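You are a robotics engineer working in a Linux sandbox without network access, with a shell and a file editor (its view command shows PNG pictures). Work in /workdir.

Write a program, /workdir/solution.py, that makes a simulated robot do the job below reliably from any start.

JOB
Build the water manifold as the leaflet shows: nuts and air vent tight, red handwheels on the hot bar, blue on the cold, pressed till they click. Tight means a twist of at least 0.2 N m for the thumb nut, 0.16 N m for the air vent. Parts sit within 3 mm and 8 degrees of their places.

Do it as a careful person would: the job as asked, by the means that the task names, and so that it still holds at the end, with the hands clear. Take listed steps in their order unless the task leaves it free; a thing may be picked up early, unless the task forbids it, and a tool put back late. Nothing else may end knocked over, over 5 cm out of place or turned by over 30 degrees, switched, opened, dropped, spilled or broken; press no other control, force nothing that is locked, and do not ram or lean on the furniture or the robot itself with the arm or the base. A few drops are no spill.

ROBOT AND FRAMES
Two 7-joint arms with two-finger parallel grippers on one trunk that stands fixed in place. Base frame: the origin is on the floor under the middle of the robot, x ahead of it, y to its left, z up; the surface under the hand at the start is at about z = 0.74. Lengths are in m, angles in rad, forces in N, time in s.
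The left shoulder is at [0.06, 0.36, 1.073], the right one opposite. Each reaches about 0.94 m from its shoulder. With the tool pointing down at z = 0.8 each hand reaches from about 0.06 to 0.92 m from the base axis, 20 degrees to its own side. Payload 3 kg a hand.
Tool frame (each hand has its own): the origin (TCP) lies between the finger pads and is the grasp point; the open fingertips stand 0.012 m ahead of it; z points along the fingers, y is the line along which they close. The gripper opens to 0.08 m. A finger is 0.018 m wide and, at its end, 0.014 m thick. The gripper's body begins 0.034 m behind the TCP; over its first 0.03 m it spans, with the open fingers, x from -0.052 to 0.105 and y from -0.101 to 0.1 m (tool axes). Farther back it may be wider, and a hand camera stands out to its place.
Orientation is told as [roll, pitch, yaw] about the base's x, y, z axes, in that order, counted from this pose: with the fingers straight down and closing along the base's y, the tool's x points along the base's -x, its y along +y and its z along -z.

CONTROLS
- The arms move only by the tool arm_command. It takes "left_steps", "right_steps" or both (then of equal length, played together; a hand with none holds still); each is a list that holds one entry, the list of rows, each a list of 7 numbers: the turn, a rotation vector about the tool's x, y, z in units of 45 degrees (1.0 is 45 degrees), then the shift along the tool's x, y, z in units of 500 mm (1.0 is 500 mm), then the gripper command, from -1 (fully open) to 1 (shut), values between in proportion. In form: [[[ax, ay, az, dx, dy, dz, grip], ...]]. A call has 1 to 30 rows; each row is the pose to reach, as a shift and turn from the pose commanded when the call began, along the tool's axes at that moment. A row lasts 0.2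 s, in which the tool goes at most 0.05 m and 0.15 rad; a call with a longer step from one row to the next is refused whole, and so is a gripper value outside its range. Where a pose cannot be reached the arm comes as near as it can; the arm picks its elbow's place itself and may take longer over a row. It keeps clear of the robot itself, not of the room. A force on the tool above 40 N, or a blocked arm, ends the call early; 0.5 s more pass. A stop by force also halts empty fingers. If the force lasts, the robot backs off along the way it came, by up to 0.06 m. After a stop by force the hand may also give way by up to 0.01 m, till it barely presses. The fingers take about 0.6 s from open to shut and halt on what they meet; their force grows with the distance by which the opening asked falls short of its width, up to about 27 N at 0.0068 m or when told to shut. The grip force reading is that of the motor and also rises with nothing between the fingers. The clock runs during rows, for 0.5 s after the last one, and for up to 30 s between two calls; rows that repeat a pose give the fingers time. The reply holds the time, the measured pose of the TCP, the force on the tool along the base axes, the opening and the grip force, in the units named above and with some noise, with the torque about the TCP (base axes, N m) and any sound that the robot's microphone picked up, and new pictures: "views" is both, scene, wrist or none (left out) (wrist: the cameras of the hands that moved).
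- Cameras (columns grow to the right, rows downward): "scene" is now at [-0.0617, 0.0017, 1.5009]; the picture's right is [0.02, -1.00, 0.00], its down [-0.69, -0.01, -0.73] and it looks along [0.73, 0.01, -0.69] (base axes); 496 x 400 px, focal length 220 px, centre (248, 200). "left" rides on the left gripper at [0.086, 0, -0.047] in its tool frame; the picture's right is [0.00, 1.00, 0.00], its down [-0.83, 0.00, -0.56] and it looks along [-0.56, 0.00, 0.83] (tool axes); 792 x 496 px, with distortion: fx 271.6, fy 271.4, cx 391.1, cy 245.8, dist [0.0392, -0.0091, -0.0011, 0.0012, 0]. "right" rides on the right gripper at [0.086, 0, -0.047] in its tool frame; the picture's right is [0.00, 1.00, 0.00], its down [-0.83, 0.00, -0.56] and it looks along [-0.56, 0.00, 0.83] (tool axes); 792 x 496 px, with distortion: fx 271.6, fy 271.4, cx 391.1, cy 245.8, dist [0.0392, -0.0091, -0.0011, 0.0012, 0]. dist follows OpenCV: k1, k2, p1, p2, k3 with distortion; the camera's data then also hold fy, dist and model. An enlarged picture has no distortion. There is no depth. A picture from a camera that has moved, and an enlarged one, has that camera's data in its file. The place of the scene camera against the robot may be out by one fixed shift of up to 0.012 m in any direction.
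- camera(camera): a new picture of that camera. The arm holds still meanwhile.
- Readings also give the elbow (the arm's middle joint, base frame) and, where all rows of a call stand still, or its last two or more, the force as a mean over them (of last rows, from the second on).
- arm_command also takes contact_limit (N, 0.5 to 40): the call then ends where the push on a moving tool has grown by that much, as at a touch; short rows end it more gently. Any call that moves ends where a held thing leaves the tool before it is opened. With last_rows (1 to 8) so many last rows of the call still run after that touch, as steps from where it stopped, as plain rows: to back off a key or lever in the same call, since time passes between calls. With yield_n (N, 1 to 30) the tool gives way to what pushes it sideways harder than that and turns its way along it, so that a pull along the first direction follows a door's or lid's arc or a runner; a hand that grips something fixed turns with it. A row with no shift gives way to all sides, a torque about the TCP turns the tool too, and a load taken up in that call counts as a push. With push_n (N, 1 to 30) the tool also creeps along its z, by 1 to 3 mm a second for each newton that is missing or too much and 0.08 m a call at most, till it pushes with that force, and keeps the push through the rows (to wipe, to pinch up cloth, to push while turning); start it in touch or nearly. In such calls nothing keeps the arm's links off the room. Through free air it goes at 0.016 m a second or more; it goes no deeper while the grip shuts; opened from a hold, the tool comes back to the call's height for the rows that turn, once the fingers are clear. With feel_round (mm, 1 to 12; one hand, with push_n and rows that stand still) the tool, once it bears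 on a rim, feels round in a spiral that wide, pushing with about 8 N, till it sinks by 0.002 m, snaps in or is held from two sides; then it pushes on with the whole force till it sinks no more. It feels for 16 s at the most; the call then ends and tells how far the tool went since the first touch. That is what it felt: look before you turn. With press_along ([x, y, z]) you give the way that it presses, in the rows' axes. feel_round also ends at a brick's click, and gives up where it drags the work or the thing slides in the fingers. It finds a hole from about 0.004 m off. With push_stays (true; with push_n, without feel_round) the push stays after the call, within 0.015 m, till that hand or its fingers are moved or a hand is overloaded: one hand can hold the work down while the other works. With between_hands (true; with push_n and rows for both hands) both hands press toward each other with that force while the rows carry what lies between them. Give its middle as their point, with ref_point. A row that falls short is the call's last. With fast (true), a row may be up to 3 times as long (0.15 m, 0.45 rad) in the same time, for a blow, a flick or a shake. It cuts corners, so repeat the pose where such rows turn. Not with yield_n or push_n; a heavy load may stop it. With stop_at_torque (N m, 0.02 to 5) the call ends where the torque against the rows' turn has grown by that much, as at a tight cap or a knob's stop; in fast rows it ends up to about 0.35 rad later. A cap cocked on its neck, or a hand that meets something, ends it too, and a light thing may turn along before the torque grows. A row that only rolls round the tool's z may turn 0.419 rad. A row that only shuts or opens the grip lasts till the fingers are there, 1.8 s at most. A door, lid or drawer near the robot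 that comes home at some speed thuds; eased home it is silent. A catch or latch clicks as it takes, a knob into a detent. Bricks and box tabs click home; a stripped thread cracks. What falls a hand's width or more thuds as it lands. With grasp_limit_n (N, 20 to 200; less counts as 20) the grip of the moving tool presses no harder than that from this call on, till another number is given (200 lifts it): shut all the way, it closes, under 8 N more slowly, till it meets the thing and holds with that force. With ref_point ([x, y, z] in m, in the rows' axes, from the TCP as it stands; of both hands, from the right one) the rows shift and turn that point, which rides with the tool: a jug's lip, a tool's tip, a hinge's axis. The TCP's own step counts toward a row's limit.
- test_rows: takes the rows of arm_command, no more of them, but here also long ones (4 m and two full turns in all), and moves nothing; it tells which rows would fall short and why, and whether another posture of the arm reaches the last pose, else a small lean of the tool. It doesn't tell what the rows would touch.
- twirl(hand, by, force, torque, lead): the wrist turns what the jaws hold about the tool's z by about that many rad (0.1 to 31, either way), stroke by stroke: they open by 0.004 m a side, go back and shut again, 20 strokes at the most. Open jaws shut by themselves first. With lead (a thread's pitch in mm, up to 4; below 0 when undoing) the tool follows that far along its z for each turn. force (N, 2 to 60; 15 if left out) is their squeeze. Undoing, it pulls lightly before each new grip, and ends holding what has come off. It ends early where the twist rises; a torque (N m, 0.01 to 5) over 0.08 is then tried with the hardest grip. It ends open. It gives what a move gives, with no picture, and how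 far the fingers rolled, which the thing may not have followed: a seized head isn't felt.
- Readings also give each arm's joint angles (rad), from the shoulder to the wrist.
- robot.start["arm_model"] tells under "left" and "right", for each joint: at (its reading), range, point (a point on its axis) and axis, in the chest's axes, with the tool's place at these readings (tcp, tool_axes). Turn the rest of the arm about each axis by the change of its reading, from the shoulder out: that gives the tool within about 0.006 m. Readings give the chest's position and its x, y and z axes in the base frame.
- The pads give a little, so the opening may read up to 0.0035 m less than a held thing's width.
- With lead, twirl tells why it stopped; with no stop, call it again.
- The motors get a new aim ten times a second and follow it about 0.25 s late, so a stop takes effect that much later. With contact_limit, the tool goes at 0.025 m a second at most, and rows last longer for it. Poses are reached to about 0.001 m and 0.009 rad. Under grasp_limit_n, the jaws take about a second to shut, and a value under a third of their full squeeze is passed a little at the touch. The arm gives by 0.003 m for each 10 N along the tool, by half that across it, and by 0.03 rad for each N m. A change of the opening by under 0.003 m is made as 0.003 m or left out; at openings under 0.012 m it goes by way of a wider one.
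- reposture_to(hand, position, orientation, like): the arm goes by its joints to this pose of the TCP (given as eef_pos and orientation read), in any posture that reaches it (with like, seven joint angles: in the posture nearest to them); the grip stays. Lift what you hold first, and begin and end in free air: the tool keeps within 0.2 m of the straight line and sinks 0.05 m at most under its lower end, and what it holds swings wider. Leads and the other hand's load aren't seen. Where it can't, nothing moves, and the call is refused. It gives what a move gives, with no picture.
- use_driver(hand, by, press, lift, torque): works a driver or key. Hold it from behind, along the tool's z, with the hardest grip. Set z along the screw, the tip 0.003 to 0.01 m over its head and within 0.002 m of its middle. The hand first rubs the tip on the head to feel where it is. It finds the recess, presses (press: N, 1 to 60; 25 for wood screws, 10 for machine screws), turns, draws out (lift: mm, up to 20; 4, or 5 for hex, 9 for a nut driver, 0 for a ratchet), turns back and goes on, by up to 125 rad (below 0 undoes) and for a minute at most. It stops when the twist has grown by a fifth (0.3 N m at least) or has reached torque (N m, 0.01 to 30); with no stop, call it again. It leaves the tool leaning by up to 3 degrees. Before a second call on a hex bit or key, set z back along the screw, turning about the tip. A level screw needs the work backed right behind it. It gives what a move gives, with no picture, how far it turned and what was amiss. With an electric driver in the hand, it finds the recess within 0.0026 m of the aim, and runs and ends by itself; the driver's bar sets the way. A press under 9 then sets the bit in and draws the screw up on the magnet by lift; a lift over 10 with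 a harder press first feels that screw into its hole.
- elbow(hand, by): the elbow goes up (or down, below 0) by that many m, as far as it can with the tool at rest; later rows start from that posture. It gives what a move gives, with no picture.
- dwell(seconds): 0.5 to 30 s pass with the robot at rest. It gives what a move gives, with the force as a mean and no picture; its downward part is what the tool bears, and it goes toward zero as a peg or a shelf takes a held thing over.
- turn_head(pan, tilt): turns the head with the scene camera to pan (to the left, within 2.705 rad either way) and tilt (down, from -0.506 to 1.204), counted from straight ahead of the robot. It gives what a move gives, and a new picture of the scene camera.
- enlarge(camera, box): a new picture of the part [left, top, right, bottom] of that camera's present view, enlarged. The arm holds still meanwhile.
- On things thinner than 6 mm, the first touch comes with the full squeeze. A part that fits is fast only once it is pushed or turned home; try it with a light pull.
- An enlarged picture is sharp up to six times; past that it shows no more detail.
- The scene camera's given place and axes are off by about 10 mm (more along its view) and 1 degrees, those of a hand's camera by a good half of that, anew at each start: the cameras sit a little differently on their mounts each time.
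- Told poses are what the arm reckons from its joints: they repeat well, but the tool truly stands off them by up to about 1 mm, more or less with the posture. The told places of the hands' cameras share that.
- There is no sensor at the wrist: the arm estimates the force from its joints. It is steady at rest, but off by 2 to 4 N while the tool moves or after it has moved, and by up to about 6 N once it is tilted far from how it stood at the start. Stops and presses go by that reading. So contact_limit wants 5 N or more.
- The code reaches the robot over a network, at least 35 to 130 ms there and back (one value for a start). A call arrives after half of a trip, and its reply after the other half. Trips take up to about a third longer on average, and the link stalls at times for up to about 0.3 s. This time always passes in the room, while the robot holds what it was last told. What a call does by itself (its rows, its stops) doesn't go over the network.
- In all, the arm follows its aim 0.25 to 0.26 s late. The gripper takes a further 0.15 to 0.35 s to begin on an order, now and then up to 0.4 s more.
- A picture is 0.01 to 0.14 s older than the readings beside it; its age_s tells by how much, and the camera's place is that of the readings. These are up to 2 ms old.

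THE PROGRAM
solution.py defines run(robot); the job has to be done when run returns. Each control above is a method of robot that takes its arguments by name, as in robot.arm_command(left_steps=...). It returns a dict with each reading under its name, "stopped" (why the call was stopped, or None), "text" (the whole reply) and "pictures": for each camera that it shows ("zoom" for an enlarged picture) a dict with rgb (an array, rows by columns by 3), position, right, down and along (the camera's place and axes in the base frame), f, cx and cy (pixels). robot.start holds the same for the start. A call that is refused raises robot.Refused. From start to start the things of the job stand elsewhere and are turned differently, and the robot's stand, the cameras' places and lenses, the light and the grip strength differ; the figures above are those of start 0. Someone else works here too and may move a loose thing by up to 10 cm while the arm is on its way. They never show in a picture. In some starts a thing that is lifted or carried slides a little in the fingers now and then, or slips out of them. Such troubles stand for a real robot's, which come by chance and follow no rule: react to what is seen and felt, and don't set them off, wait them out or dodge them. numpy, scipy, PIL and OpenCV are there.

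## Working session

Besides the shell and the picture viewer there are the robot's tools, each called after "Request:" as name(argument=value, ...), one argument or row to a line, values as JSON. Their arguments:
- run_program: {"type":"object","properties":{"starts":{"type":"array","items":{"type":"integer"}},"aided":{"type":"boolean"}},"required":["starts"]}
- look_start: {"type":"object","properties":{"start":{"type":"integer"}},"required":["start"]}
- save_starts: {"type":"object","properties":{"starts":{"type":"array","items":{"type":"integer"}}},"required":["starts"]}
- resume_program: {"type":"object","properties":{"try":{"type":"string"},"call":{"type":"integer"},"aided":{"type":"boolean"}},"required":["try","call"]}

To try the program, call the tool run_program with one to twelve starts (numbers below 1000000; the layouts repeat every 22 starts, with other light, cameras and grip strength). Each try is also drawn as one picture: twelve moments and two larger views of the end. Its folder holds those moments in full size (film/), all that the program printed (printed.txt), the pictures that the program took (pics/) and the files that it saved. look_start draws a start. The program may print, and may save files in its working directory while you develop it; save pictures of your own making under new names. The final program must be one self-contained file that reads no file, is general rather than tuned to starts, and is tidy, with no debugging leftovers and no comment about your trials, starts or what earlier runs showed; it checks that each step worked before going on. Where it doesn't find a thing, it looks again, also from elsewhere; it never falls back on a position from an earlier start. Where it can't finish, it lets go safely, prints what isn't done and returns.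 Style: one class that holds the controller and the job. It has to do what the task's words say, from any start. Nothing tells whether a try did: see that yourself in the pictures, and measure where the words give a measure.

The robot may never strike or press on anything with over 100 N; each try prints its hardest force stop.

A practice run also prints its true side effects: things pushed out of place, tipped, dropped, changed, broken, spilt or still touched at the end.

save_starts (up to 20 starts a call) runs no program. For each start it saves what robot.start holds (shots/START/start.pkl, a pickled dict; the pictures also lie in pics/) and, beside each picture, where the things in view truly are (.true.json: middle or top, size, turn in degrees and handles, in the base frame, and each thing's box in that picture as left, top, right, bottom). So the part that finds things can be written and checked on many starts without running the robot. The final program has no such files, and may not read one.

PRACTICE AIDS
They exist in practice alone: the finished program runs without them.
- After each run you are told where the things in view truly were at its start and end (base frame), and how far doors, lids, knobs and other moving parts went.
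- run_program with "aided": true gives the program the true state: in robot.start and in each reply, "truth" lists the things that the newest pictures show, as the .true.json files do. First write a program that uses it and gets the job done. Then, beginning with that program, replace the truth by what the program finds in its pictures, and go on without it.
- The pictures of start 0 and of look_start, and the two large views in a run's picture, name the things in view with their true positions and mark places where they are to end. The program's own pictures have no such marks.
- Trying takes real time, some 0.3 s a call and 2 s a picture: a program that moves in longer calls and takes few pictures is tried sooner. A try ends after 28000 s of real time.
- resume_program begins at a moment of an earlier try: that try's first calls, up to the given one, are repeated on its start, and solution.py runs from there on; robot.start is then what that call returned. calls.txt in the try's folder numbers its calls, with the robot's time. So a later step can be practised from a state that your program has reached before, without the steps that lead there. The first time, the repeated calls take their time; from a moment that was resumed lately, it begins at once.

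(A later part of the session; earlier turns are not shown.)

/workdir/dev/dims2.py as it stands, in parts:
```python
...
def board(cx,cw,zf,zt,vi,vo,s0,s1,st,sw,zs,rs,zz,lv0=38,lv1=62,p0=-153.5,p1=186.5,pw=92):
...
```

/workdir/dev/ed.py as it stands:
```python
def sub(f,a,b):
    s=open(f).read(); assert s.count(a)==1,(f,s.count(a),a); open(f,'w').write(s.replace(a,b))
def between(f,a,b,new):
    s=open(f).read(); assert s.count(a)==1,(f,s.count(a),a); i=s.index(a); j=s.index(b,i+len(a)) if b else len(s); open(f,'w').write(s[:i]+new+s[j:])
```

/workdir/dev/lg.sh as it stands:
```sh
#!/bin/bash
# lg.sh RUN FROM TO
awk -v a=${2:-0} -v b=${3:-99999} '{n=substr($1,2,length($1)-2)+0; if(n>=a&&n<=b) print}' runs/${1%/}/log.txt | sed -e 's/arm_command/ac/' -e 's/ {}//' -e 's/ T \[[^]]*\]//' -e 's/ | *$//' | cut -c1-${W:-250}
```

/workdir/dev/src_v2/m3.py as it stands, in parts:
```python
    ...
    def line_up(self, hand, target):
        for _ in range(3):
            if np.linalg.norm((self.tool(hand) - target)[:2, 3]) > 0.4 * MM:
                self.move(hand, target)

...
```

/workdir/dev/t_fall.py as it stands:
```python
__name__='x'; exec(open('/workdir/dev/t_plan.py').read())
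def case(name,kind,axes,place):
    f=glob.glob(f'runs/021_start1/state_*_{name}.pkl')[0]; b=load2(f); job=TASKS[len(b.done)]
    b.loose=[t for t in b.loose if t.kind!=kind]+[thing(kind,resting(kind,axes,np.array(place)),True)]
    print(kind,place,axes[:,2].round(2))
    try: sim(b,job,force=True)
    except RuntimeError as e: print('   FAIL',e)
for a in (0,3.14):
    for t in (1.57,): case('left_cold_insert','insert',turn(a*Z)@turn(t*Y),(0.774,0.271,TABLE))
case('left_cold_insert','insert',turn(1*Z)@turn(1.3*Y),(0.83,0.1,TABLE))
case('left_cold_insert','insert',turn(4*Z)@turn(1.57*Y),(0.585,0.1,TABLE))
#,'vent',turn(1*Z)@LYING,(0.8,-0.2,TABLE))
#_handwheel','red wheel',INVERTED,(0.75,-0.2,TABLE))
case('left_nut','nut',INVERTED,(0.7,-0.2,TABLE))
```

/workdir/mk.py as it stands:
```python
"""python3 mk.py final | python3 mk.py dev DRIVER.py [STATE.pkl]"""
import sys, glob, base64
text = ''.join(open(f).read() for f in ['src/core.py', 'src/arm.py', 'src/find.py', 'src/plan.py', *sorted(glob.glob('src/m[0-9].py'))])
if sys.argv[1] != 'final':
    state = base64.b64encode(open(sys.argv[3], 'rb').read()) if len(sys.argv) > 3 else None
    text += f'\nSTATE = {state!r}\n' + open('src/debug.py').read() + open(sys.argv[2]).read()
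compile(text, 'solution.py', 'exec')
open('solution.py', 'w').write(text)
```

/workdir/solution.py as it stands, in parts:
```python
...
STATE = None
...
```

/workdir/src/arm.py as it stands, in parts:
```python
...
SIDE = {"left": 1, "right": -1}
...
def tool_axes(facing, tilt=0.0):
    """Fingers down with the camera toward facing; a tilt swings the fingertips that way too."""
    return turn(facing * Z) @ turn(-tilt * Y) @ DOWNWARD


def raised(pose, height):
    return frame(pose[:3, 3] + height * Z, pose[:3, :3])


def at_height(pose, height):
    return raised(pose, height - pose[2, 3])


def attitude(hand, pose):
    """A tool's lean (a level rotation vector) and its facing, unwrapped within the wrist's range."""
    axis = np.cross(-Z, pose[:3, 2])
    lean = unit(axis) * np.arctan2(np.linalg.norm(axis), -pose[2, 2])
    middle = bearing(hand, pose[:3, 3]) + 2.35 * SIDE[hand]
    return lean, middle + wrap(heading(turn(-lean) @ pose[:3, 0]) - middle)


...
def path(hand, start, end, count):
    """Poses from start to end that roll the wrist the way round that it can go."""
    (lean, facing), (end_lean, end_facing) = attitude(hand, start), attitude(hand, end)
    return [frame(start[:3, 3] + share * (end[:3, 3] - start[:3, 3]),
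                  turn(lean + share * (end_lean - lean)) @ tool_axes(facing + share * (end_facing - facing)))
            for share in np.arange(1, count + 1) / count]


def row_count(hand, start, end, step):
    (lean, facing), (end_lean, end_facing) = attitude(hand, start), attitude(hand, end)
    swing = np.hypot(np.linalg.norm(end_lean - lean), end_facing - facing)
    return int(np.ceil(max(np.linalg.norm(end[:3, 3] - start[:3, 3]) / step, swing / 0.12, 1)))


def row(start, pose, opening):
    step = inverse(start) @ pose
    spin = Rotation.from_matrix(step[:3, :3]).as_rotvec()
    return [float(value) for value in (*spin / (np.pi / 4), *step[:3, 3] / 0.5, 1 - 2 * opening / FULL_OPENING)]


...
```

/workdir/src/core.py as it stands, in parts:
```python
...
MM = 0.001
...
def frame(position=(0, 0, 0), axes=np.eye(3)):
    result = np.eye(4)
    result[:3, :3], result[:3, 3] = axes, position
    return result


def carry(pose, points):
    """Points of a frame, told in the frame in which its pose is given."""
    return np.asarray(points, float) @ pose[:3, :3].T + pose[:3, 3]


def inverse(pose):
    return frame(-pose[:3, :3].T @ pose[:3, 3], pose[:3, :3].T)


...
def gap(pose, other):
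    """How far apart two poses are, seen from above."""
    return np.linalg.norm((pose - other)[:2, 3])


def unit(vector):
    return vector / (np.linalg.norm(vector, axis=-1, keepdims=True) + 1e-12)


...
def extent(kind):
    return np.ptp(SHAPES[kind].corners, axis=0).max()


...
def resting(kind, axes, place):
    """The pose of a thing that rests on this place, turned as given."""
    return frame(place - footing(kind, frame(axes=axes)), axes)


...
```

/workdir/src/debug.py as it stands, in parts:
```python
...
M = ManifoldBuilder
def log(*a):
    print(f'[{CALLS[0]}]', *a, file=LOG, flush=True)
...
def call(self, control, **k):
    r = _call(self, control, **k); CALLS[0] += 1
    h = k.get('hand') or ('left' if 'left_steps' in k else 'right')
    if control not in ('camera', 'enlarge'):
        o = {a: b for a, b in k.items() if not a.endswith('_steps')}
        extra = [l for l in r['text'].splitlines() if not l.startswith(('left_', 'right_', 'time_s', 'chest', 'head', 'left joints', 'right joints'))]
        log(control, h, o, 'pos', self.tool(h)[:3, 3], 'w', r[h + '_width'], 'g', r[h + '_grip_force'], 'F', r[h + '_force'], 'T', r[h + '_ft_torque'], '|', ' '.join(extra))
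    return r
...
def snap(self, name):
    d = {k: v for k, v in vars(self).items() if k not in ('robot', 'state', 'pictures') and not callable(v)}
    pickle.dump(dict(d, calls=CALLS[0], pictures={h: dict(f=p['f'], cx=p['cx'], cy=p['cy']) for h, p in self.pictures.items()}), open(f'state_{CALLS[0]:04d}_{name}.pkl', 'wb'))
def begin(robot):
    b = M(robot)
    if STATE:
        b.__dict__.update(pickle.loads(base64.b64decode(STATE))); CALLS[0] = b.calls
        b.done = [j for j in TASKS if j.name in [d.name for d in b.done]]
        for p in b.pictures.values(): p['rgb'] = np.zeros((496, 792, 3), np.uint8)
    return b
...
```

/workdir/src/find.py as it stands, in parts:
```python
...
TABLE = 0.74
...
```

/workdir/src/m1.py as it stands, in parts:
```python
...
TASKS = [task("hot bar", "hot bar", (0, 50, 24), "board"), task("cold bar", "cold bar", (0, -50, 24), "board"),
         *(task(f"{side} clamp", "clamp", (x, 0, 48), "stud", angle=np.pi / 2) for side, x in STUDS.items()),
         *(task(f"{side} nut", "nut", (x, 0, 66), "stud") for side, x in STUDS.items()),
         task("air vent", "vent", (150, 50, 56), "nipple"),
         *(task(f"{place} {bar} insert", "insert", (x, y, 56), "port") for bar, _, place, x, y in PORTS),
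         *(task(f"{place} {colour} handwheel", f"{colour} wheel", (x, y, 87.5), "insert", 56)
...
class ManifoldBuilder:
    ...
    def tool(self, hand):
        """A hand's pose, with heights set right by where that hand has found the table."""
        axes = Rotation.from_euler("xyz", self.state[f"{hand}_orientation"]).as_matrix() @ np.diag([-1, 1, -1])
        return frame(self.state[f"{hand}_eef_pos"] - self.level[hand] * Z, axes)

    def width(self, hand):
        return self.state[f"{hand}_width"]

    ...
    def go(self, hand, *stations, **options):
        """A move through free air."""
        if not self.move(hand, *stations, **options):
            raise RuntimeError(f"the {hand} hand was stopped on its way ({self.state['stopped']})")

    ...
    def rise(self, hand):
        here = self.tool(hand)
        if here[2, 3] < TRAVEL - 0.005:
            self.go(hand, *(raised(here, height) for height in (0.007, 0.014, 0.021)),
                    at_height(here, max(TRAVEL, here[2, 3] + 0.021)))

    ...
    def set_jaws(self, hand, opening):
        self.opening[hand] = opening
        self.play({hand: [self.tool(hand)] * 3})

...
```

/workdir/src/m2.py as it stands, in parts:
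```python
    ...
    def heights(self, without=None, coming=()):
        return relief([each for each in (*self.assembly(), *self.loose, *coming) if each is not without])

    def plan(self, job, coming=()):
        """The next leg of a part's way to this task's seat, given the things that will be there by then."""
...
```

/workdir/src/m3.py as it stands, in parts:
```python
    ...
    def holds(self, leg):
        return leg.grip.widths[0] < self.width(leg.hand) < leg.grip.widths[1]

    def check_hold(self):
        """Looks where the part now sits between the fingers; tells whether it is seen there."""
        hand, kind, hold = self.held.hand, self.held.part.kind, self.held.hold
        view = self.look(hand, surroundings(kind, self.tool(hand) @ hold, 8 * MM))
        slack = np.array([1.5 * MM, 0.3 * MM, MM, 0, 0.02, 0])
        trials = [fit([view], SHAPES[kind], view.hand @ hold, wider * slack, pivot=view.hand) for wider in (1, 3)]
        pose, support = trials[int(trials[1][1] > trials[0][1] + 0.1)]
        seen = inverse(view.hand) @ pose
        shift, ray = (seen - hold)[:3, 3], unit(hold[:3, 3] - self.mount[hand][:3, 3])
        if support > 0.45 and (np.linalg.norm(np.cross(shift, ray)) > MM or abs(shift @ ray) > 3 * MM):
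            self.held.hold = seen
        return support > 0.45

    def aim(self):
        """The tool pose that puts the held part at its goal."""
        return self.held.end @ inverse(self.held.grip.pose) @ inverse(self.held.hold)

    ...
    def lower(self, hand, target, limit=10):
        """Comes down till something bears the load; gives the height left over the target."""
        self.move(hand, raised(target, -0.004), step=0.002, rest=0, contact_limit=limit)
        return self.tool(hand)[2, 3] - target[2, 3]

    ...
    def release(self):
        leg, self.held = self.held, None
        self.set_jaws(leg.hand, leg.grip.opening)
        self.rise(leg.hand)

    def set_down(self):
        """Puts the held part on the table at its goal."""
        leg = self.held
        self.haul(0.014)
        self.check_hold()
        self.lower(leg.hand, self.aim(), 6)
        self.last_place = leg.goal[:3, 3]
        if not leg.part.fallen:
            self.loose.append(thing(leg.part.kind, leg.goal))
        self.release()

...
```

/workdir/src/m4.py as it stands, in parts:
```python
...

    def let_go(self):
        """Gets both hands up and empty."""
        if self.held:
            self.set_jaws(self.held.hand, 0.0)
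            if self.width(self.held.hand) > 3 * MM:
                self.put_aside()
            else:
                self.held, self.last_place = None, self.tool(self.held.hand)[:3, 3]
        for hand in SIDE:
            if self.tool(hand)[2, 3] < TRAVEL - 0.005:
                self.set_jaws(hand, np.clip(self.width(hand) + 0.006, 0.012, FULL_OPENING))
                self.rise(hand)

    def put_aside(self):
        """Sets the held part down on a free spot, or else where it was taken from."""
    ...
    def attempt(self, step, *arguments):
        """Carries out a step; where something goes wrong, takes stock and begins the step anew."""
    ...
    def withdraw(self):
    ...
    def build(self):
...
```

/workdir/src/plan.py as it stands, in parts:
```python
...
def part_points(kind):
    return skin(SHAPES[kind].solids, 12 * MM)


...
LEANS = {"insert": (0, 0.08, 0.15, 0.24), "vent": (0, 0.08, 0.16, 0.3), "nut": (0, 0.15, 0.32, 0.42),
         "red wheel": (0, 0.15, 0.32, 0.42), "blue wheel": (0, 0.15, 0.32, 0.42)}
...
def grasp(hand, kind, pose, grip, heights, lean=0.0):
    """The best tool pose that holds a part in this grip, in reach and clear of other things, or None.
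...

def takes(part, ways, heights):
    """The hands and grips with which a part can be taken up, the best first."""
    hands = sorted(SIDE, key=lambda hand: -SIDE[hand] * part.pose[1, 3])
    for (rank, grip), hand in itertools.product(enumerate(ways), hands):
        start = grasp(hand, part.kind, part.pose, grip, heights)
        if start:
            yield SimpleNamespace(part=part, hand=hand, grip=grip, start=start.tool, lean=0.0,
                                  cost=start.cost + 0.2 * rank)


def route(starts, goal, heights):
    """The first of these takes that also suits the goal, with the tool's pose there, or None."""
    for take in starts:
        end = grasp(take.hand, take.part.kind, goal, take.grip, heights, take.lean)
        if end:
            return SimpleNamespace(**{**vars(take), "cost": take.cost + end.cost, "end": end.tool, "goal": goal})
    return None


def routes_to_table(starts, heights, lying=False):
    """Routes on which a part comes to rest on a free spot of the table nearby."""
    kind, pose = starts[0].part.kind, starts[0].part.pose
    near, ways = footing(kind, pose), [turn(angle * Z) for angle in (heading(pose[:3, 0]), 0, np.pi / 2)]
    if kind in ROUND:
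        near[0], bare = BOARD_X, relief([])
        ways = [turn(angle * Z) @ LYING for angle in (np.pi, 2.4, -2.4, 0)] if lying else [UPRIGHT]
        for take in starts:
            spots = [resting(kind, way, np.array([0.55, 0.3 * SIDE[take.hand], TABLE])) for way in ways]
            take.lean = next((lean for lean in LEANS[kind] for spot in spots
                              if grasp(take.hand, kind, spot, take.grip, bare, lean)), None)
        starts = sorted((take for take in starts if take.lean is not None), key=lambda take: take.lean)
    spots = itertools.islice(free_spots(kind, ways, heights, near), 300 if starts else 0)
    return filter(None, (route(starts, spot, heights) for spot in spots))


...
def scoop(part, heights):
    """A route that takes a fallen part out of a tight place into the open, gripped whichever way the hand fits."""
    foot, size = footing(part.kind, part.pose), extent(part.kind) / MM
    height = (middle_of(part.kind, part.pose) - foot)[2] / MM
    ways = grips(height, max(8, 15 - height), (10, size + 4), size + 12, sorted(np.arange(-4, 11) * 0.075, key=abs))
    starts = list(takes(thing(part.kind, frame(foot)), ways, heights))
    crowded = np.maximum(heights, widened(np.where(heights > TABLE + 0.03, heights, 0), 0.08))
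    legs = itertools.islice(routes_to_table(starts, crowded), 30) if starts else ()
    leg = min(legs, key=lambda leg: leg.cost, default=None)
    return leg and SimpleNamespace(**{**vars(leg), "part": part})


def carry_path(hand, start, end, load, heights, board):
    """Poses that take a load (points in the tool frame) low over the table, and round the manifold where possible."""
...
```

Request:
run_program(
  starts=[3,4,5,8],
)

```text
start 3: the program ran to its end; ended at 1482 s after 649 calls; force stops 0; side effects: none; picture: runs/023_start3/film.png
truly, at the start (base frame, m): manifold mounting board middle [0.799, 0.05, 0.782], turned -80.0 degrees; hot manifold bar middle [0.791, 0.282, 0.763], turned 3.0 degrees; valve insert middle [0.815, 0.489, 0.763], turned -105.0 degrees; valve insert middle [0.803, 0.441, 0.763], turned -105.0 degrees; valve insert middle [0.79, 0.392, 0.763], turned -105.0 degrees; cold manifold bar middle [0.742, -0.182, 0.763], turned -1.0 degrees; valve insert middle [0.863, 0.477, 0.763], turned -105.0 degrees; valve insert middle [0.851, 0.428, 0.763], turned -105.0 degrees; valve insert middle [0.838, 0.38, 0.763], turned -105.0 degrees; clamp bar middle [0.708, 0.408, 0.749], turned -2.0 degrees; clamp bar middle [0.62, 0.459, 0.749], turned -10.0 degrees; red handwheel middle [0.848, -0.256, 0.748], turned -56.0 degrees; red handwheel middle [0.764, -0.32, 0.748], turned -122.0 degrees; red handwheel middle [0.91, -0.31, 0.748], turned -62.0 degrees; blue handwheel middle [0.775, -0.255, 0.748], turned -79.0 degrees; blue handwheel middle [0.853, -0.337, 0.748], turned -81.0 degrees
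truly, at the end (base frame, m): manifold mounting board middle [0.705, 0.043, 0.782], turned -89.0 degrees; hot manifold bar middle [0.745, 0.043, 0.787], turned -88.0 degrees; valve insert middle [0.756, 0.0, 0.817], turned -149.0 degrees; valve insert middle [0.755, 0.059, 0.817], turned -148.0 degrees; valve insert middle [0.753, 0.12, 0.817], turned -119.0 degrees; cold manifold bar middle [0.646, 0.041, 0.787], turned -88.0 degrees; valve insert middle [0.657, -0.003, 0.817], turned -149.0 degrees; valve insert middle [0.655, 0.057, 0.817], turned -133.0 degrees; valve insert middle [0.654, 0.117, 0.817], turned -119.0 degrees; clamp bar middle [0.707, -0.046, 0.797], turned -88.0 degrees; clamp bar middle [0.702, 0.164, 0.797], turned -88.0 degrees; red handwheel middle [0.754, 0.06, 0.836], turned -9.0 degrees; red handwheel middle [0.753, 0.12, 0.836], turned -90.0 degrees; red handwheel middle [0.756, 0.0, 0.836], turned -15.0 degrees; blue handwheel middle [0.655, 0.057, 0.836], turned -32.0 degrees; blue handwheel middle [0.656, -0.003, 0.836], turned -35.0 degrees
The manifold is built.

start 4: the program ran to its end; ended at 1599 s after 689 calls; force stops 0; side effects: none; picture: runs/023_start4/film.png
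truly, at the start (base frame, m): manifold mounting board middle [0.739, 0.052, 0.782], turned -90.0 degrees; hot manifold bar middle [0.79, 0.282, 0.763], turned -2.0 degrees; valve insert middle [0.822, 0.523, 0.763], turned -113.0 degrees; valve insert middle [0.803, 0.477, 0.763], turned -113.0 degrees; valve insert middle [0.783, 0.431, 0.763], turned -113.0 degrees; cold manifold bar middle [0.822, -0.176, 0.763], turned 4.0 degrees; valve insert middle [0.868, 0.504, 0.763], turned -113.0 degrees; valve insert middle [0.849, 0.458, 0.763], turned -113.0 degrees; valve insert middle [0.829, 0.412, 0.763], turned -113.0 degrees; clamp bar middle [0.711, 0.402, 0.749], turned 8.0 degrees; clamp bar middle [0.593, 0.421, 0.749], turned 2.0 degrees; red handwheel middle [0.938, -0.255, 0.748], turned -104.0 degrees; red handwheel middle [0.673, -0.291, 0.748], turned -98.0 degrees; red handwheel middle [0.899, -0.404, 0.748], turned -98.0 degrees; blue handwheel middle [0.776, -0.25, 0.748], turned -104.0 degrees; blue handwheel middle [0.85, -0.342, 0.748], turned -123.0 degrees
truly, at the end (base frame, m): manifold mounting board middle [0.705, 0.052, 0.782], turned -89.0 degrees; hot manifold bar middle [0.746, 0.052, 0.787], turned -89.0 degrees; valve insert middle [0.653, 0.128, 0.817], turned -134.0 degrees; valve insert middle [0.755, 0.068, 0.817], turned -134.0 degrees; valve insert middle [0.755, 0.128, 0.817], turned -134.0 degrees; cold manifold bar middle [0.645, 0.051, 0.787], turned -89.0 degrees; valve insert middle [0.656, 0.008, 0.817], turned -149.0 degrees; valve insert middle [0.655, 0.067, 0.817], turned -149.0 degrees; valve insert middle [0.756, 0.009, 0.817], turned -150.0 degrees; clamp bar middle [0.705, -0.037, 0.797], turned -89.0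 degrees; clamp bar middle [0.703, 0.173, 0.797], turned -89.0 degrees; red handwheel middle [0.756, 0.008, 0.836], turned -58.0 degrees; red handwheel middle [0.754, 0.128, 0.836], turned -67.0 degrees; red handwheel middle [0.755, 0.068, 0.836], turned -51.0 degrees; blue handwheel middle [0.655, 0.068, 0.836], turned -59.0 degrees; blue handwheel middle [0.655, 0.008, 0.836], turned -77.0 degrees
Trouble: the hot bar is not where it was.
The manifold is built.

start 5: the program ran to its end; ended at 1064 s after 340 calls; force stops 0; side effects: manifold valve is still touched; picture: runs/023_start5/film.png
truly, at the start (base frame, m): manifold mounting board middle [0.72, 0.061, 0.782], turned -87.0 degrees; hot manifold bar middle [0.772, 0.297, 0.763], turned 2.0 degrees; valve insert middle [0.84, 0.5, 0.763], turned -117.0 degrees; valve insert middle [0.817, 0.455, 0.763], turned -117.0 degrees; valve insert middle [0.794, 0.411, 0.763], turned -117.0 degrees; cold manifold bar middle [0.73, -0.167, 0.763], turned -4.0 degrees; valve insert middle [0.884, 0.477, 0.763], turned -117.0 degrees; valve insert middle [0.861, 0.432, 0.763], turned -117.0 degrees; valve insert middle [0.838, 0.388, 0.763], turned -117.0 degrees; clamp bar middle [0.711, 0.422, 0.749], turned 4.0 degrees; clamp bar middle [0.65, 0.443, 0.749], turned -1.0 degrees; red handwheel middle [0.918, -0.276, 0.748], turned -62.0 degrees; red handwheel middle [0.718, -0.311, 0.748], turned -66.0 degrees; red handwheel middle [0.908, -0.343, 0.748], turned -109.0 degrees; blue handwheel middle [0.787, -0.24, 0.748], turned -91.0 degrees; blue handwheel middle [0.845, -0.312, 0.748], turned -83.0 degrees
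truly, at the end (base frame, m): manifold mounting board middle [0.704, 0.06, 0.782], turned -89.0 degrees; hot manifold bar middle [0.745, 0.06, 0.787], turned -89.0 degrees; valve insert middle [0.84, 0.5, 0.763], turned -117.0 degrees; valve insert middle [0.818, 0.455, 0.763], turned -118.0 degrees; valve insert middle [0.753, 0.137, 0.817], turned -135.0 degrees; cold manifold bar middle [0.645, 0.059, 0.787], turned -89.0 degrees; valve insert middle [0.884, 0.477, 0.763], turned -117.0 degrees; valve insert middle [0.861, 0.432, 0.763], turned -117.0 degrees; valve insert middle [0.838, 0.388, 0.763], turned -117.0 degrees; clamp bar middle [0.706, -0.03, 0.797], turned -90.0 degrees; clamp bar middle [0.703, 0.181, 0.797], turned -90.0 degrees; red handwheel middle [0.918, -0.276, 0.748], turned -62.0 degrees; red handwheel middle [0.718, -0.311, 0.748], turned -66.0 degrees; red handwheel middle [0.908, -0.343, 0.748], turned -109.0 degrees; blue handwheel middle [0.787, -0.24, 0.748], turned -91.0 degrees; blue handwheel middle [0.845, -0.312, 0.748], turned -83.0 degrees
Trouble: the right hand was stopped on its way (stopped in row 8 (right hand): the held thing left the tool; the commanded pose is now the measured one).
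Trouble: the left hand was stopped on its way (stopped in row 4 (left hand): the held thing left the tool; the commanded pose is now the measured one).
~~~~~~~~~~~^^
  File "solution.py", line 1438, in let_go
    self.put_aside()
    ~~~~~~~~~~~~~~^^
  File "solution.py", line 1450, in put_aside
    self.held = next(legs, leg)
                ~~~~^^^^^^^^^^^
  File "solution.py", line 838, in <genexpr>
    return filter(None, (route(starts, spot, heights) for spot in spots))
                         ~~~~~^^^^^^^^^^^^^^^^^^^^^^^
  File "solution.py", line 819, in route
    end = grasp(take.hand, take.part.kind, goal, take.grip, heights, take.lean)
  File "solution.py", line 790, in grasp
    options, leaning = [], frame(axes=turn(-lean * Y))
                                           ^^^^^
TypeError: bad operand type for unary -: 'NoneType'

start 8: the program ran to its end; ended at 1418 s after 623 calls; force stops 0; side effects: none; picture: runs/023_start8/film.png
truly, at the start (base frame, m): manifold mounting board middle [0.77, 0.06, 0.782], turned -93.0 degrees; hot manifold bar middle [0.778, 0.302, 0.763], turned -1.0 degrees; valve insert middle [0.802, 0.486, 0.763], turned -78.0 degrees; valve insert middle [0.812, 0.438, 0.763], turned -78.0 degrees; valve insert middle [0.823, 0.389, 0.763], turned -78.0 degrees; cold manifold bar middle [0.811, -0.181, 0.763], turned -1.0 degrees; valve insert middle [0.851, 0.497, 0.763], turned -78.0 degrees; valve insert middle [0.861, 0.448, 0.763], turned -78.0 degrees; valve insert middle [0.872, 0.399, 0.763], turned -78.0 degrees; clamp bar middle [0.71, 0.431, 0.749], turned -4.0 degrees; clamp bar middle [0.607, 0.436, 0.749], turned -11.0 degrees; red handwheel middle [0.88, -0.247, 0.748], turned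 -64.0 degrees; red handwheel middle [0.758, -0.32, 0.748], turned -81.0 degrees; red handwheel middle [0.818, -0.412, 0.748], turned -98.0 degrees; blue handwheel middle [0.758, -0.249, 0.748], turned -68.0 degrees; blue handwheel middle [0.911, -0.338, 0.748], turned -103.0 degrees
truly, at the end (base frame, m): manifold mounting board middle [0.704, 0.063, 0.782], turned -90.0 degrees; hot manifold bar middle [0.745, 0.063, 0.787], turned -90.0 degrees; valve insert middle [0.754, 0.14, 0.817], turned -120.0 degrees; valve insert middle [0.755, 0.079, 0.817], turned -120.0 degrees; valve insert middle [0.755, 0.02, 0.817], turned -105.0 degrees; cold manifold bar middle [0.644, 0.063, 0.787], turned -90.0 degrees; valve insert middle [0.654, 0.139, 0.817], turned -120.0 degrees; valve insert middle [0.653, 0.08, 0.817], turned -135.0 degrees; valve insert middle [0.654, 0.019, 0.817], turned -119.0 degrees; clamp bar middle [0.704, -0.025, 0.797], turned -90.0 degrees; clamp bar middle [0.704, 0.184, 0.797], turned -90.0 degrees; red handwheel middle [0.755, 0.02, 0.836], turned -16.0 degrees; red handwheel middle [0.754, 0.14, 0.836], turned -36.0 degrees; red handwheel middle [0.754, 0.08, 0.836], turned -52.0 degrees; blue handwheel middle [0.654, 0.079, 0.836], turned -22.0 degrees; blue handwheel middle [0.654, 0.019, 0.836], turned -55.0 degrees
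The manifold is built.
```

```bash
cd /workdir; cp -r src dev/src_v3a; grep -n TROUBLE runs/023_start*/log.txt | cut -c1-160; W=210 dev/lg.sh 023_start5 325 345; for s in 3 4 8; do grep -hE "> (enter|press|jiggle)" runs/023_start$s/log.txt | sed -e 's/^[^>]*> //' -e 's/handwheel//' -e 's/enter [a-z]* [a-z]* */e /' -e 's/press [a-z ]*/p /' -e 's/ False//' | tr '\n' ';'; echo; done
```

```text
runs/023_start4/log.txt:54:[67] TROUBLE the hot bar is not where it was
runs/023_start5/log.txt:249:[221] TROUBLE the right hand was stopped on its way (stopped in row 8 (right hand): the held thing left the tool; the commanded pose
runs/023_start5/log.txt:398:[339] TROUBLE the left hand was stopped on its way (stopped in row 4 (left hand): the held thing left the tool; the commanded pose i
[325] ac left pos [0.7536 0.1372 0.8341] w 0.0119 g 0.1 F [0.4, 2.7, 26.9]
[326] ac left pos [0.7536 0.1372 0.8341] w 0.0119 g 0.1 F [-2.3, 3.5, 32.3]
[327] ac left pos [0.7509 0.1371 0.8809] w 0.0119 g 0.0 F [-0.4, -0.2, -0.1]
[327] > press insert 0.4 False
[327] ===== middle hot insert
[328] ac left pos [0.7398 0.5008 1.0338] w 0.0796 g 0.1 F [-0.3, -2.1, -0.7]
[329]   spotted [('holder', 0.839, 0.444), ('red wheel', 0.908, -0.343), ('red wheel', 0.717, -0.311), ('red wheel', 0.918, -0.277), ('blue wheel', 0.772, -0.419), ('blue wheel', 0.845, -0.313), ('blue wheel', 
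[329] > plan middle hot insert left grip 0 [0.8166 0.4552 0.7427] (0.0, 0.18) (0.0, 0.39) cost 0.2 LAST
[330] ac left pos [0.6743 0.0755 0.9143] w 0.0796 g 0.1 F [0.2, 0.6, -1.3]
[331]   fit port [0.7546 0.0772 0.7402] d [-0.23  0.59  0.19] turn [0. 0. 0.] sup 0.75
[332] ac left pos [0.7428 0.4316 0.9008] w 0.0796 g 0.1 F [-0.3, -1.2, 0.0]
[333]   fit insert [0.8165 0.4563 0.7436] d [-0.06  1.09  0.9 ] turn [0. 0. 0.] sup 1.0
[334] ac left pos [0.8173 0.4563 0.8052] w 0.0353 g 0.1 F [-1.8, 0.1, 0.0]
[335]   fit insert [0.8164 0.4561 0.7422] d [-0.14 -0.24 -0.46] turn [0. 0. 0.] sup 0.82
[336] ac left {'contact_limit': 10} pos [0.8166 0.4563 0.7702] w 0.0353 g 0.1 F [0.7, -0.9, 1.2]
[337] ac left pos [0.8166 0.4558 0.7706] w 0.022 g 33.2 F [0.1, 1.0, -0.6]
[338]   fit insert [0.8153 0.4552 0.7416] d [-1.35 -0.59 -1.09] turn [ 0.004 -0.013  0.   ] sup 0.73
[338]   fit insert [0.8153 0.4552 0.7416] d [-1.35 -0.6  -1.12] turn [ 0.005 -0.015  0.   ] sup 0.73
[339] ac left pos [0.8171 0.4561 0.7894] w 0.0068 g 33.1 F [-0.5, -0.6, 1.1] | stopped in row 4 (left hand): the held thing left the tool; the commanded pose is now the measured one
[339] TROUBLE the left hand was stopped on its way (stopped in row 4 (left hand): the held thing left the tool; the commanded pose is now the measured one)
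[340] ac left pos [0.8171 0.4562 0.7894] w 0.0065 g 33.5 F [-0.7, 0.1, -0.4]
e -0.3;e 0.1;e -0.2;e -0.1;e 7.6;p -0.0;e 7.1;p 0.1;e 5.6;p 0.1;e insert 8.7;p 0.3;e insert 9.1;p 0.3;e insert 9.4;p 0.2;e insert 12.0;p 0.3;e insert 11.5;p 0.3;e insert 9.2;p 0.1;e 1.1;jiggle;e 0.5;jiggle;e 0.6;e 1.1;e 1.0;e 0.5;
e 0.1;e 0.1;e 0.1;e 0.1;e 7.8;p 0.5;e 7.3;p 0.1;e 5.4;p 0.5;e insert 9.4;p 0.9;e insert 9.2;p 0.7;e insert 9.3;p 0.6;e insert 12.1;p 0.7;e insert 8.9;p 0.5;e insert 8.9;p 0.5;e 0.7;e 0.7;e 0.9;e 1.0;e 1.0;e 1.0;
e 0.0;e -0.2;e 0.0;e -0.0;e 7.3;p 0.4;e 7.7;p -0.1;e 5.6;p 0.1;e insert 8.9;p 0.6;e insert 8.6;p 0.5;e insert 9.1;p 0.5;e insert 8.9;p 0.5;e insert 9.1;p 0.6;e insert 9.2;p 0.5;e 0.8;e 0.6;e 1.0;e 0.8;e 1.0;e 0.7;
```

```bash
cd /workdir; W=170 dev/lg.sh 023_start5 219 245 | grep -v spotted; echo; n=$(grep -m1 "> jiggle" runs/023_start3/log.txt | sed 's/\[\([0-9]*\)\].*/\1/'); W=170 dev/lg.sh 023_start3 $((n-14)) $((n+2)) | grep -v spotted
```

```text
[219]   fit nut [ 0.6942 -0.2465  0.7398] d [-0.97  0.2  -0.09] turn [ 0.     0.016 -0.   ] sup 0.91
[219]   fit nut [ 0.694  -0.2465  0.7397] d [-1.14  0.2  -0.17] turn [ 0.     0.018 -0.   ] sup 0.92
[220] ac right pos [ 0.6946 -0.2466  0.7723] w 0.0263 g 32.6 F [0.2, 2.0, 0.5]
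[221] ac right pos [ 0.7047 -0.1234  0.8026] w 0.0 g 23.8 F [0.2, -0.8, 1.3] | stopped in row 8 (right hand): the held thing left the tool; the commanded pose is now the 
[221] TROUBLE the right hand was stopped on its way (stopped in row 8 (right hand): the held thing left the tool; the commanded pose is now the measured one)
[222] ac right pos [ 0.7047 -0.1231  0.8027] w 0.0 g 23.5 F [0.4, -0.6, 1.5]
[223] ac right pos [ 0.7047 -0.1231  0.8027] w 0.0119 g 0.0 F [0.6, -0.7, 1.5]
[224] ac right pos [ 0.7049 -0.1235  0.9   ] w 0.0119 g 0.0 F [2.1, 1.0, 0.8]
[225] ac right pos [0.6597 0.0762 1.0329] w 0.0796 g 0.0 F [1.3, 2.8, 0.0]
[226]   fit board [0.7046 0.0762 0.7401] d [0.3  0.52 0.08] turn [ 0.     0.    -0.002] sup 0.66
[226]   fit board [0.7048 0.0762 0.7402] d [-1.16  0.23  0.15] turn [ 0.     0.    -0.003] sup 0.66
[226]   fit board [0.705  0.0602 0.7401] d [-0.96  0.21  0.08] turn [ 0.     0.    -0.009] sup 0.46
[226]   fit board [0.7049 0.1223 0.7402] d [-1.1   0.28  0.25] turn [ 0.     0.    -0.006] sup 0.44
[226] ===== right nut
[227] ac right pos [ 0.6196 -0.1702  1.0341] w 0.0796 g 0.0 F [1.0, 2.3, -0.7]
[228]   strays nut [([0.707, -0.159, 0.747], [0.0, 0.0, 1.0], 10), ([0.727, 0.109, 0.812], [1.0, -0.1, 0.0], 1), ([0.658, -0.095, 0.812], [0.0, 1.0, 0.0], 1), ([0.753, -0
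[229] ac right pos [ 0.6417 -0.1792  0.8993] w 0.0796 g 0.0 F [1.7, 1.6, 1.8]
[231] ac right pos [ 0.7187 -0.1512  0.901 ] w 0.0796 g 0.1 F [0.9, 0.7, 0.2]
[232] ac right pos [ 0.7185 -0.1509  0.901 ] w 0.0796 g 0.0 F [1.1, 0.7, -0.4]
[233]   recognised nut [ 0.7068 -0.1585  0.747 ] [0. 0. 1.] foot 0.0 sup 0.88
[233] > plan right nut right grip 0 [ 0.7068 -0.1585  0.74  ] (0.0, 1.52) (0.0, 0.2) cost 1.3 LAST
[234] ac right pos [ 0.6296 -0.0495  0.9268] w 0.0796 g 0.0 F [0.6, 0.6, -0.1]
[235] ac right pos [ 0.6297 -0.0496  0.9267] w 0.0796 g 0.1 F [0.4, 0.9, -0.1]
[236]   fit stud [ 0.7058 -0.029   0.7402] d [ 0.14 -0.19  0.22] turn [0. 0. 0.] sup 0.87
[237] ac right pos [ 0.6801 -0.0841  0.9002] w 0.0796 g 0.0 F [1.1, 1.5, 0.3]
[238]   fit nut [ 0.7064 -0.1585  0.74  ] d [-0.43  0.   -0.  ] turn [0. 0. 0.] sup 0.88
[239] ac right pos [ 0.7059 -0.159   0.7896] w 0.0418 g 0.1 F [2.0, -0.5, 1.4]
[240]   fit nut [ 0.7067 -0.1582  0.7402] d [0.34 0.35 0.22] turn [0. 0. 0.] sup 0.96
[241] ac right {'contact_limit': 10} pos [ 0.7072 -0.1585  0.7546] w 0.0418 g 0.1 F [2.1, 0.8, 0.8]
[242] ac right pos [ 0.707  -0.1586  0.7544] w 0.0259 g 33.4 F [1.0, 2.0, -0.1]
[243]   fit nut [ 0.7069 -0.158   0.7396] d [-0.04  0.38 -0.36] turn [0.015 0.005 0.   ] sup 0.97
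[243]   fit nut [ 0.7068 -0.1577  0.7395] d [-0.09  0.64 -0.49] turn [0.019 0.007 0.   ] sup 0.95
[244] ac right pos [ 0.7065 -0.1586  0.7721] w 0.0259 g 33.0 F [0.8, -0.8, -1.7]
[245] ac right pos [ 0.7065 -0.029   0.8469] w 0.0259 g 32.7 F [0.4, 1.6, 1.8]

[528]   fit red wheel [ 0.8482 -0.2554  0.74  ] d [0.29 0.45 0.26] turn [0. 0. 0.] sup 0.95
[529] ac right pos [ 0.847  -0.255   0.7905] w 0.0476 g 0.0 F [-2.1, -1.3, 0.7]
[530]   fit red wheel [ 0.8486 -0.2555  0.7403] d [ 0.4  -0.1   0.61] turn [0. 0. 0.] sup 0.99
[531] ac right {'contact_limit': 10} pos [ 0.8473 -0.2552  0.7556] w 0.0476 g 0.0 F [-2.3, -0.1, -1.8]
[532] ac right pos [ 0.8473 -0.2553  0.7556] w 0.032 g 36.7 F [-2.0, -0.2, -1.7]
[533]   fit red wheel [ 0.8491 -0.2555  0.7405] d [0.94 0.04 0.81] turn [0.    0.002 0.   ] sup 1.0
[533]   fit red wheel [ 0.8492 -0.2555  0.7406] d [0.97 0.04 0.83] turn [0.    0.001 0.   ] sup 1.0
[534] ac right pos [ 0.8473 -0.2552  0.7739] w 0.032 g 36.2 F [-2.6, -0.2, -2.3]
[535] ac right pos [0.7546 0.0601 0.8613] w 0.032 g 36.9 F [-1.6, -0.5, 0.4]
[536]   fit red wheel [0.7564 0.0615 0.8466] d [1.05 0.96 1.15] turn [ 0.008 -0.013 -0.   ] sup 1.0
[536]   fit red wheel [0.7565 0.0616 0.8467] d [1.15 1.02 1.23] turn [ 0.01  -0.016 -0.   ] sup 1.0
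[537] ac right pos [0.7537 0.059  0.8592] w 0.032 g 37.3 F [-1.9, -0.8, -0.1]
[538] ac right pos [0.7535 0.06   0.8593] w 0.032 g 37.3 F [-2.5, -0.9, -0.4]
[539] ac right pos [0.7547 0.0592 0.8599] w 0.032 g 36.7 F [-2.7, -0.9, -0.2]
[540] ac right {'contact_limit': 10} pos [0.7541 0.0595 0.8509] w 0.032 g 36.5 F [-1.7, -0.5, -0.9] | stopped in row 10 (right hand): the force on the tool changed by as 
[540] > lower 7.5
[541]   fit red wheel [0.7556 0.0607 0.8359] d [0.64 0.75 0.89] turn [-0.001  0.001 -0.   ] sup 1.0
[541]   fit red wheel [0.7556 0.0607 0.8359] d [0.67 0.77 0.91] turn [-0.     0.001 -0.   ] sup 1.0
[542] ac right pos [0.7541 0.0597 0.8479] w 0.032 g 36.4 F [-0.9, -1.5, 0.1]
[542] > jiggle
[543] ac right {'contact_limit': 10} pos [0.7538 0.0598 0.8439] w 0.032 g 36.5 F [-5.5, -3.9, 8.1]
[543] > lower 0.5
[543] > enter middle red handwheel 0.5
[544] ac right pos [0.754  0.0597 0.8439] w 0.032 g 36.7 F [-6.6, -4.7, 10.7]
```

```bash
cd /workdir; python3 - <<'E'
import re,glob,numpy as np
np.set_printoptions(precision=1,suppress=True,linewidth=200)
from collections import defaultdict
D=defaultdict(list)
for f in sorted(glob.glob('runs/023_*/log.txt')):
    L=open(f).read().splitlines()
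    for a,b in zip(L,L[1:]):
        m=[re.match(r'\[(\d+)\]   fit (.*?) \[.*\] d \[(.*)\] turn \[(.*)\] sup (.*)',x) for x in (a,b)]
        if all(m) and m[0][1]==m[1][1] and m[0][2]!='board':
            d=np.array(m[0][3].split(),float); t=np.array(m[0][4].split(),float)
            D[m[0][2]].append((np.hypot(*d[:2]),d[2],np.linalg.norm(t)*100,float(m[0][5])*10,(float(m[1][5])-float(m[0][5]))*10))
for k,v in D.items():
    v=np.array(v); print(k,len(v),'med',np.median(v,0),'min',v.min(0),'max',v.max(0))
E
grep -h "fit \(port\|stud\|nipple\)" runs/023_*/log.txt | awk '{print $3,$NF}' | sort | awk '{a[$1]=a[$1]" "$2} END{for(k in a) print k,a[k]}'; grep -h -B0 "fit board" runs/023_*/log.txt | awk '{printf $NF" "}'; echo; W=170 dev/lg.sh 023_start4 63 72 | grep -v spotted
```

```text
cold bar 12 med [0.4 0.3 0.2 7.2 0. ] min [ 0.1 -0.3  0.   6.2 -0.6] max [0.6 0.7 0.9 9.4 0.2]
hot bar 10 med [ 0.3  0.2  0.4  8.2 -0.1] min [ 0.1 -0.1  0.   7.6 -0.2] max [0.7 1.  0.5 8.8 0.1]
clamp 16 med [ 0.4 -0.1  0.2  8.5  0. ] min [ 0.1 -3.3  0.   6.7 -1.1] max [0.6 0.9 0.7 9.4 1.2]
nut 25 med [ 1.1 -0.4  2.1  9.1  0. ] min [ 0.1 -0.7  1.4  8.7 -0.2] max [1.7 0.4 2.5 9.7 0.4]
vent 8 med [ 0.4  0.1  1.3  9.7 -0.2] min [ 0.1 -0.   0.5  9.  -0.3] max [0.6 0.2 1.7 9.9 0.2]
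insert 39 med [ 0.9 -1.2  1.1  7.9  0. ] min [ 0.1 -1.7  0.   7.2 -0.6] max [ 1.9 -0.1  2.8  9.5  1. ]
red wheel 40 med [ 0.6  0.7  0.6 10.   0. ] min [ 0.  -0.4  0.1  8.8 -0.1] max [ 1.4  1.1  2.4 10.   0.3]
stud  0.87 0.89 0.91 0.96 0.98 0.99 1.0 1.0 1.0 1.0 1.0 1.0 1.0 1.0 1.0 1.0 1.0
nipple  0.88 0.92 0.99 0.99
port  0.75 0.75 0.79 0.8 0.81 0.81 0.82 0.84 0.84 0.85 0.85 0.85 0.86 0.86 0.86 0.88 0.89 0.89 0.9 0.95
0.07 0.84 0.22 0.19 -- 0.9 -- 0.84 -- 0.3 0.85 0.33 0.35 -- 0.92 -- 0.86 0.86 0.34 0.33 -- 0.91 -- 0.89 -- 0.21 0.87 0.37 0.21 -- 0.9 -- 0.88 -- 0.66 0.66 0.46 0.44 -- 0.13 0.83 0.33 0.31 -- 0.91 -- 0.89 
[63]   fit board [0.705  0.0684 0.7395] d [ 0.87 -1.17 -0.5 ] turn [ 0.     0.    -0.003] sup 0.92
[64] ac left pos [0.784  0.283  0.9309] w 0.0799 g 0.0 F [-1.3, -1.3, -0.9]
[65]   fit hot bar [0.7743 0.2916 0.7399] d [ 0.18  0.22 -0.01] turn [0.    0.    0.001] sup 0.85
[66] ac left pos [0.7954 0.2914 0.7969] w 0.0537 g 0.0 F [-1.1, 0.8, -1.1]
[67]   fit hot bar [0.7728 0.2874 0.7397] d [-1.52 -4.23 -0.2 ] turn [ 0.     0.    -0.017] sup 0.28
[67] TROUBLE the hot bar is not where it was
[68] ac left pos [0.7953 0.2914 0.7971] w 0.0598 g 0.0 F [-0.9, 0.7, -0.2]
[69] ac left pos [0.7954 0.2915 0.8991] w 0.0598 g 0.1 F [-1.2, -0.2, -1.1]
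[70] ac left pos [0.5604 0.5012 1.001 ] w 0.0598 g 0.1 F [-0.7, -0.1, -1.0]
[71] ac right pos [0.6587 0.0701 1.0322] w 0.0799 g 0.0 F [-1.5, -1.2, 0.2]
[72]   fit board [0.704  0.0699 0.7398] d [-0.08  0.31 -0.17] turn [0.    0.    0.001] sup 0.86
[72]   fit board [0.704  0.0699 0.7398] d [ 0.04 -0.09 -0.16] turn [ 0.     0.    -0.017] sup 0.86
[72]   fit board [0.7043 0.037  0.7398] d [ 0.34  0.99 -0.23] turn [0. 0. 0.] sup 0.34
[72]   fit board [0.7046 0.0112 0.7398] d [ 0.63 -0.75 -0.22] turn [0.    0.    0.001] sup 0.33
[72] ===== hot bar
```

```bash
cd /workdir; grep -h "\] board " runs/021_start{4,8}/log.txt | cut -c1-100 | tail -6; python3 - <<'E'
exec(open('dev/ed.py').read())
f='src/plan.py'
between(f,'        for take in starts:\n            spots','    spots = itertools.islice(free_spots','''        spots = {hand: [resting(kind, way, np.array([0.55, 0.3 * side, TABLE])) for way in ways]
                 for hand, side in SIDE.items()}
        starts, others = [], starts
        for lean in LEANS[kind]:
            fits = [any(grasp(take.hand, kind, spot, take.grip, bare, lean) for spot in spots[take.hand])
                    for take in others]
            starts += [amended(take, lean=lean) for take in itertools.compress(others, fits)]
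            others = [take for take, fitting in zip(others, fits) if not fitting]
''')
sub(f,'''SimpleNamespace(**{**vars(take), "cost": take.cost + end.cost, "end": end.tool, "goal": goal})''','''amended(take, cost=take.cost + end.cost, end=end.tool, goal=goal)''')
sub(f,'''SimpleNamespace(**{**vars(leg), "part": part})''','''amended(leg, part=part)''')
sub(f,'''def takes(''','''def amended(record, **changes):
    return SimpleNamespace(**{**vars(record), **changes})


def takes(''')
f='src/m3.py'
between(f,'        shift, ray = (seen - hold)','        return support > 0.45','''        # Along the line of sight the camera judges poorly, so a small shift is taken for a slide downward.
        down, ray = -view.hand[2, :3], unit(hold[:3, 3] - self.mount[hand][:3, 3])
        slide, depth = np.linalg.lstsq(np.c_[down, ray], (seen - hold)[:3, 3], rcond=None)[0]
        swing = Rotation.from_matrix((seen @ inverse(hold))[:3, :3]).magnitude() * extent(kind) / 2
        if support > 0.45 and (abs(depth) > 3.5 * MM or swing > 2 * MM):
            self.held.hold = seen
        elif support > 0.45 and abs(slide) > 1.5 * MM:
            self.held.hold = frame(slide * down) @ hold
''')
sub(f,'''        self.lower(leg.hand, self.aim(), 6)
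''','''        self.lower(leg.hand, at_height(self.aim(), min(self.aim()[2, 3], leg.end[2, 3])), 6)
''')
f='src/m4.py'
between(f,'    def let_go(self):','        for hand in SIDE:\n            if self.tool','''    def let_go(self):
        """Gets both hands up and empty."""
        if leg := self.held:
            self.set_jaws(leg.hand, 0.0)
            if self.width(leg.hand) < 3 * MM:
                self.held, self.last_place = None, self.tool(leg.hand)[:3, 3]
            elif not self.holds(leg) and gap(self.tool(leg.hand), leg.start) < 0.01:
                self.lower(leg.hand, at_height(self.tool(leg.hand), leg.start[2, 3]), 6)
                self.release()
            else:
                self.put_aside()
''')
sub(f,'''        leg = self.held
        legs = itertools.chain(routes_to_table([leg], self.heights()), routes_to_table([leg], self.heights(), True))
        self.held = next(legs, leg)
        if self.held is leg:
            leg.end, leg.goal = leg.start, leg.part.pose
        self.set_down()''','''        leg = self.held
        if not self.holds(leg):  # it hangs by its upper end
            leg.hold = frame(0.018 * Z) @ leg.hold
        legs = (each for lying in (False, True) for each in routes_to_table([leg], self.heights(), lying))
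        self.held = next(legs, amended(leg, end=leg.start, goal=leg.part.pose))
        self.set_down()''')
E
cat > dev/d_inject.py <<'E'
RNG = [None]; DROPS = {}
_haul = M.haul
def haul(self, height):
    leg, rng = self.held, RNG[0]; kind = leg.part.kind; hand = leg.hand
    limit = {'insert': 3, 'nut': 1, 'vent': 1, 'red wheel': 1, 'blue wheel': 1, 'clamp': 1}.get(kind, 0)
    if leg.part.fallen or DROPS.get(kind, 0) >= limit or rng.random() < 0.35:
        return _haul(self, height)
    DROPS[kind] = DROPS.get(kind, 0) + 1
    self.go(hand, raised(self.tool(hand), 0.018), step=0.006, rest=0)
    here = self.tool(hand); target = raised(self.aim(), height)
    poses = carry_path(hand, here, target, carry(leg.hold, part_points(kind)), self.heights(), self.board)
    safe = [i for i, p in enumerate(poses) if abs(p[1, 3] - self.board[1, 3] + 0.016) > 0.2 and p[0, 3] > 0.62]
    k = int(rng.choice(safe)) if safe else 0
    mode = rng.random()
    if mode < 0.15 and leg.last:
        self.go(hand, *poses, target); self.line_up(hand, raised(target, -0.006)); self.set_jaws(hand, leg.grip.opening); log('DROP into seat', kind)
    elif mode < 0.6 and kind != 'insert' and kind != 'clamp':
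        p = poses[k]; self.go(hand, *poses[:k + 1]); f = attitude(hand, p)[1]
        self.go(hand, at_height(p, 0.88), frame((min(p[0, 3], 0.8), p[1, 3], 0.86), tool_axes(f, 1.1))); self.set_jaws(hand, 0.06); log('DROP tilted', kind)
        self.go(hand, at_height(p, 0.9))
    else:
        if k > 3: self.go(hand, *poses[:k - 3], rest=0)
        here = self.tool(hand); rest = poses[max(k - 3, 0):k + 3]
        self.call('arm_command', **{hand + '_steps': [[row(here, q, 0.05) for p0, p in zip([here] + rest, rest) for q in path(hand, p0, p, row_count(hand, p0, p, 0.04))]]}); log('DROP', kind, k, len(poses))
        self.opening[hand] = 0.05; self.rise(hand)
    raise RuntimeError('injected drop')
M.haul = haul
_hunt = M.hunt
def hunt(self, view, job):
    word = {'nut': 'nut', 'vent': 'vent', 'insert': 'insert', 'clamp': 'clamp'}.get(job.kind, job.kind.split()[0])
    log('TRUTH', [(t['centre'], t['yaw'], t['tilt']) for t in self.state.get('truth', []) if word in t['name']])
    return _hunt(self, view, job)
M.hunt = hunt
def run(robot):
    b = begin(robot); RNG[0] = np.random.default_rng(int(robot.start['left_eef_pos'][0] * 1e5))
    try:
        if STATE:
            for job in TASKS[len(b.done):]: b.attempt(b.install, job)
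            b.withdraw()
        else:
            b.build()
    except Exception:
        snap(b, 'crash'); print(traceback.format_exc()[-700:])
E
python3 mk.py dev dev/d_inject.py; OMP_NUM_THREADS=1 timeout 280 python3 -u dev/t_fall.py | cut -c1-120 | head -14
```

```text
[342] board [0.7036 0.0792 0.7402] -1.562759896403297 [0.81, 0.82, 0.6, 0.55]
[514] board [0.7035 0.0792 0.7402] -1.5626374206557874 [0.81, 0.78, 0.57, 0.55]
[526] board [0.7036 0.0794 0.7402] -1.56405006046291 [0.75, 0.74, 0.55, 0.52]
[538] board [0.7038 0.0792 0.7404] -1.5638949704488752 [0.83, 0.83, 0.61, 0.57]
[550] board [0.7038 0.0792 0.7402] -1.5666198054353022 [0.75, 0.74, 0.52, 0.58]
[562] board [0.7037 0.0795 0.7404] -1.5635931706149917 [0.75, 0.76, 0.55, 0.55]
insert (0.774, 0.271, 0.74) [1. 0. 0.]
   left cold insert left grip 52 tilt 0.0 0.0 cost 1.1 [0.7531 0.271 ] ('->', array([0.696, 0.36 ]), array([0., 0., 1.])
   left cold insert left grip 17 tilt 0.63 0.63 cost 35.5 [0.6789 0.3512] ('->', array([0.7169, 0.36  ]), array([-1.,  0
   left cold insert left grip 51 tilt 0.77 -0.65 cost 17.1 [0.7169 0.36  ] ('->', array([0.68 , 0.344]), array([0., 0., 
   left cold insert left grip 0 tilt 0.0 0.0 cost 0.1 [0.68  0.344]  0.0
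insert (0.774, 0.271, 0.74) [-1.  0.  0.]
   left cold insert left grip 52 tilt 0.0 0.0 cost 1.1 [0.7949 0.271 ] ('->', array([0.696, 0.36 ]), array([0., 0., 1.])
   left cold insert left grip 51 tilt 0.77 -0.65 cost 17.0 [0.7132 0.3688] ('->', array([0.68 , 0.344]), array([0., 0., 
   left cold insert left grip 0 tilt 0.0 0.0 cost 0.1 [0.68  0.344]  0.0
insert (0.83, 0.1, 0.74) [0.52 0.81 0.27]
   FAIL no hand can bring the left cold insert to its place
insert (0.585, 0.1, 0.74) [-0.65 -0.76  0.  ]
   left cold insert left grip 52 tilt -0.07 -0.07 cost 4.3 [0.5972 0.1146] ('->', array([0.776, 0.328]), array([0., 0., 
   left cold insert left grip 19 tilt 0.47 0.47 cost 26.0 [0.7724 0.3078] ('->', array([0.7169, 0.328 ]), array([-1.,  0
```

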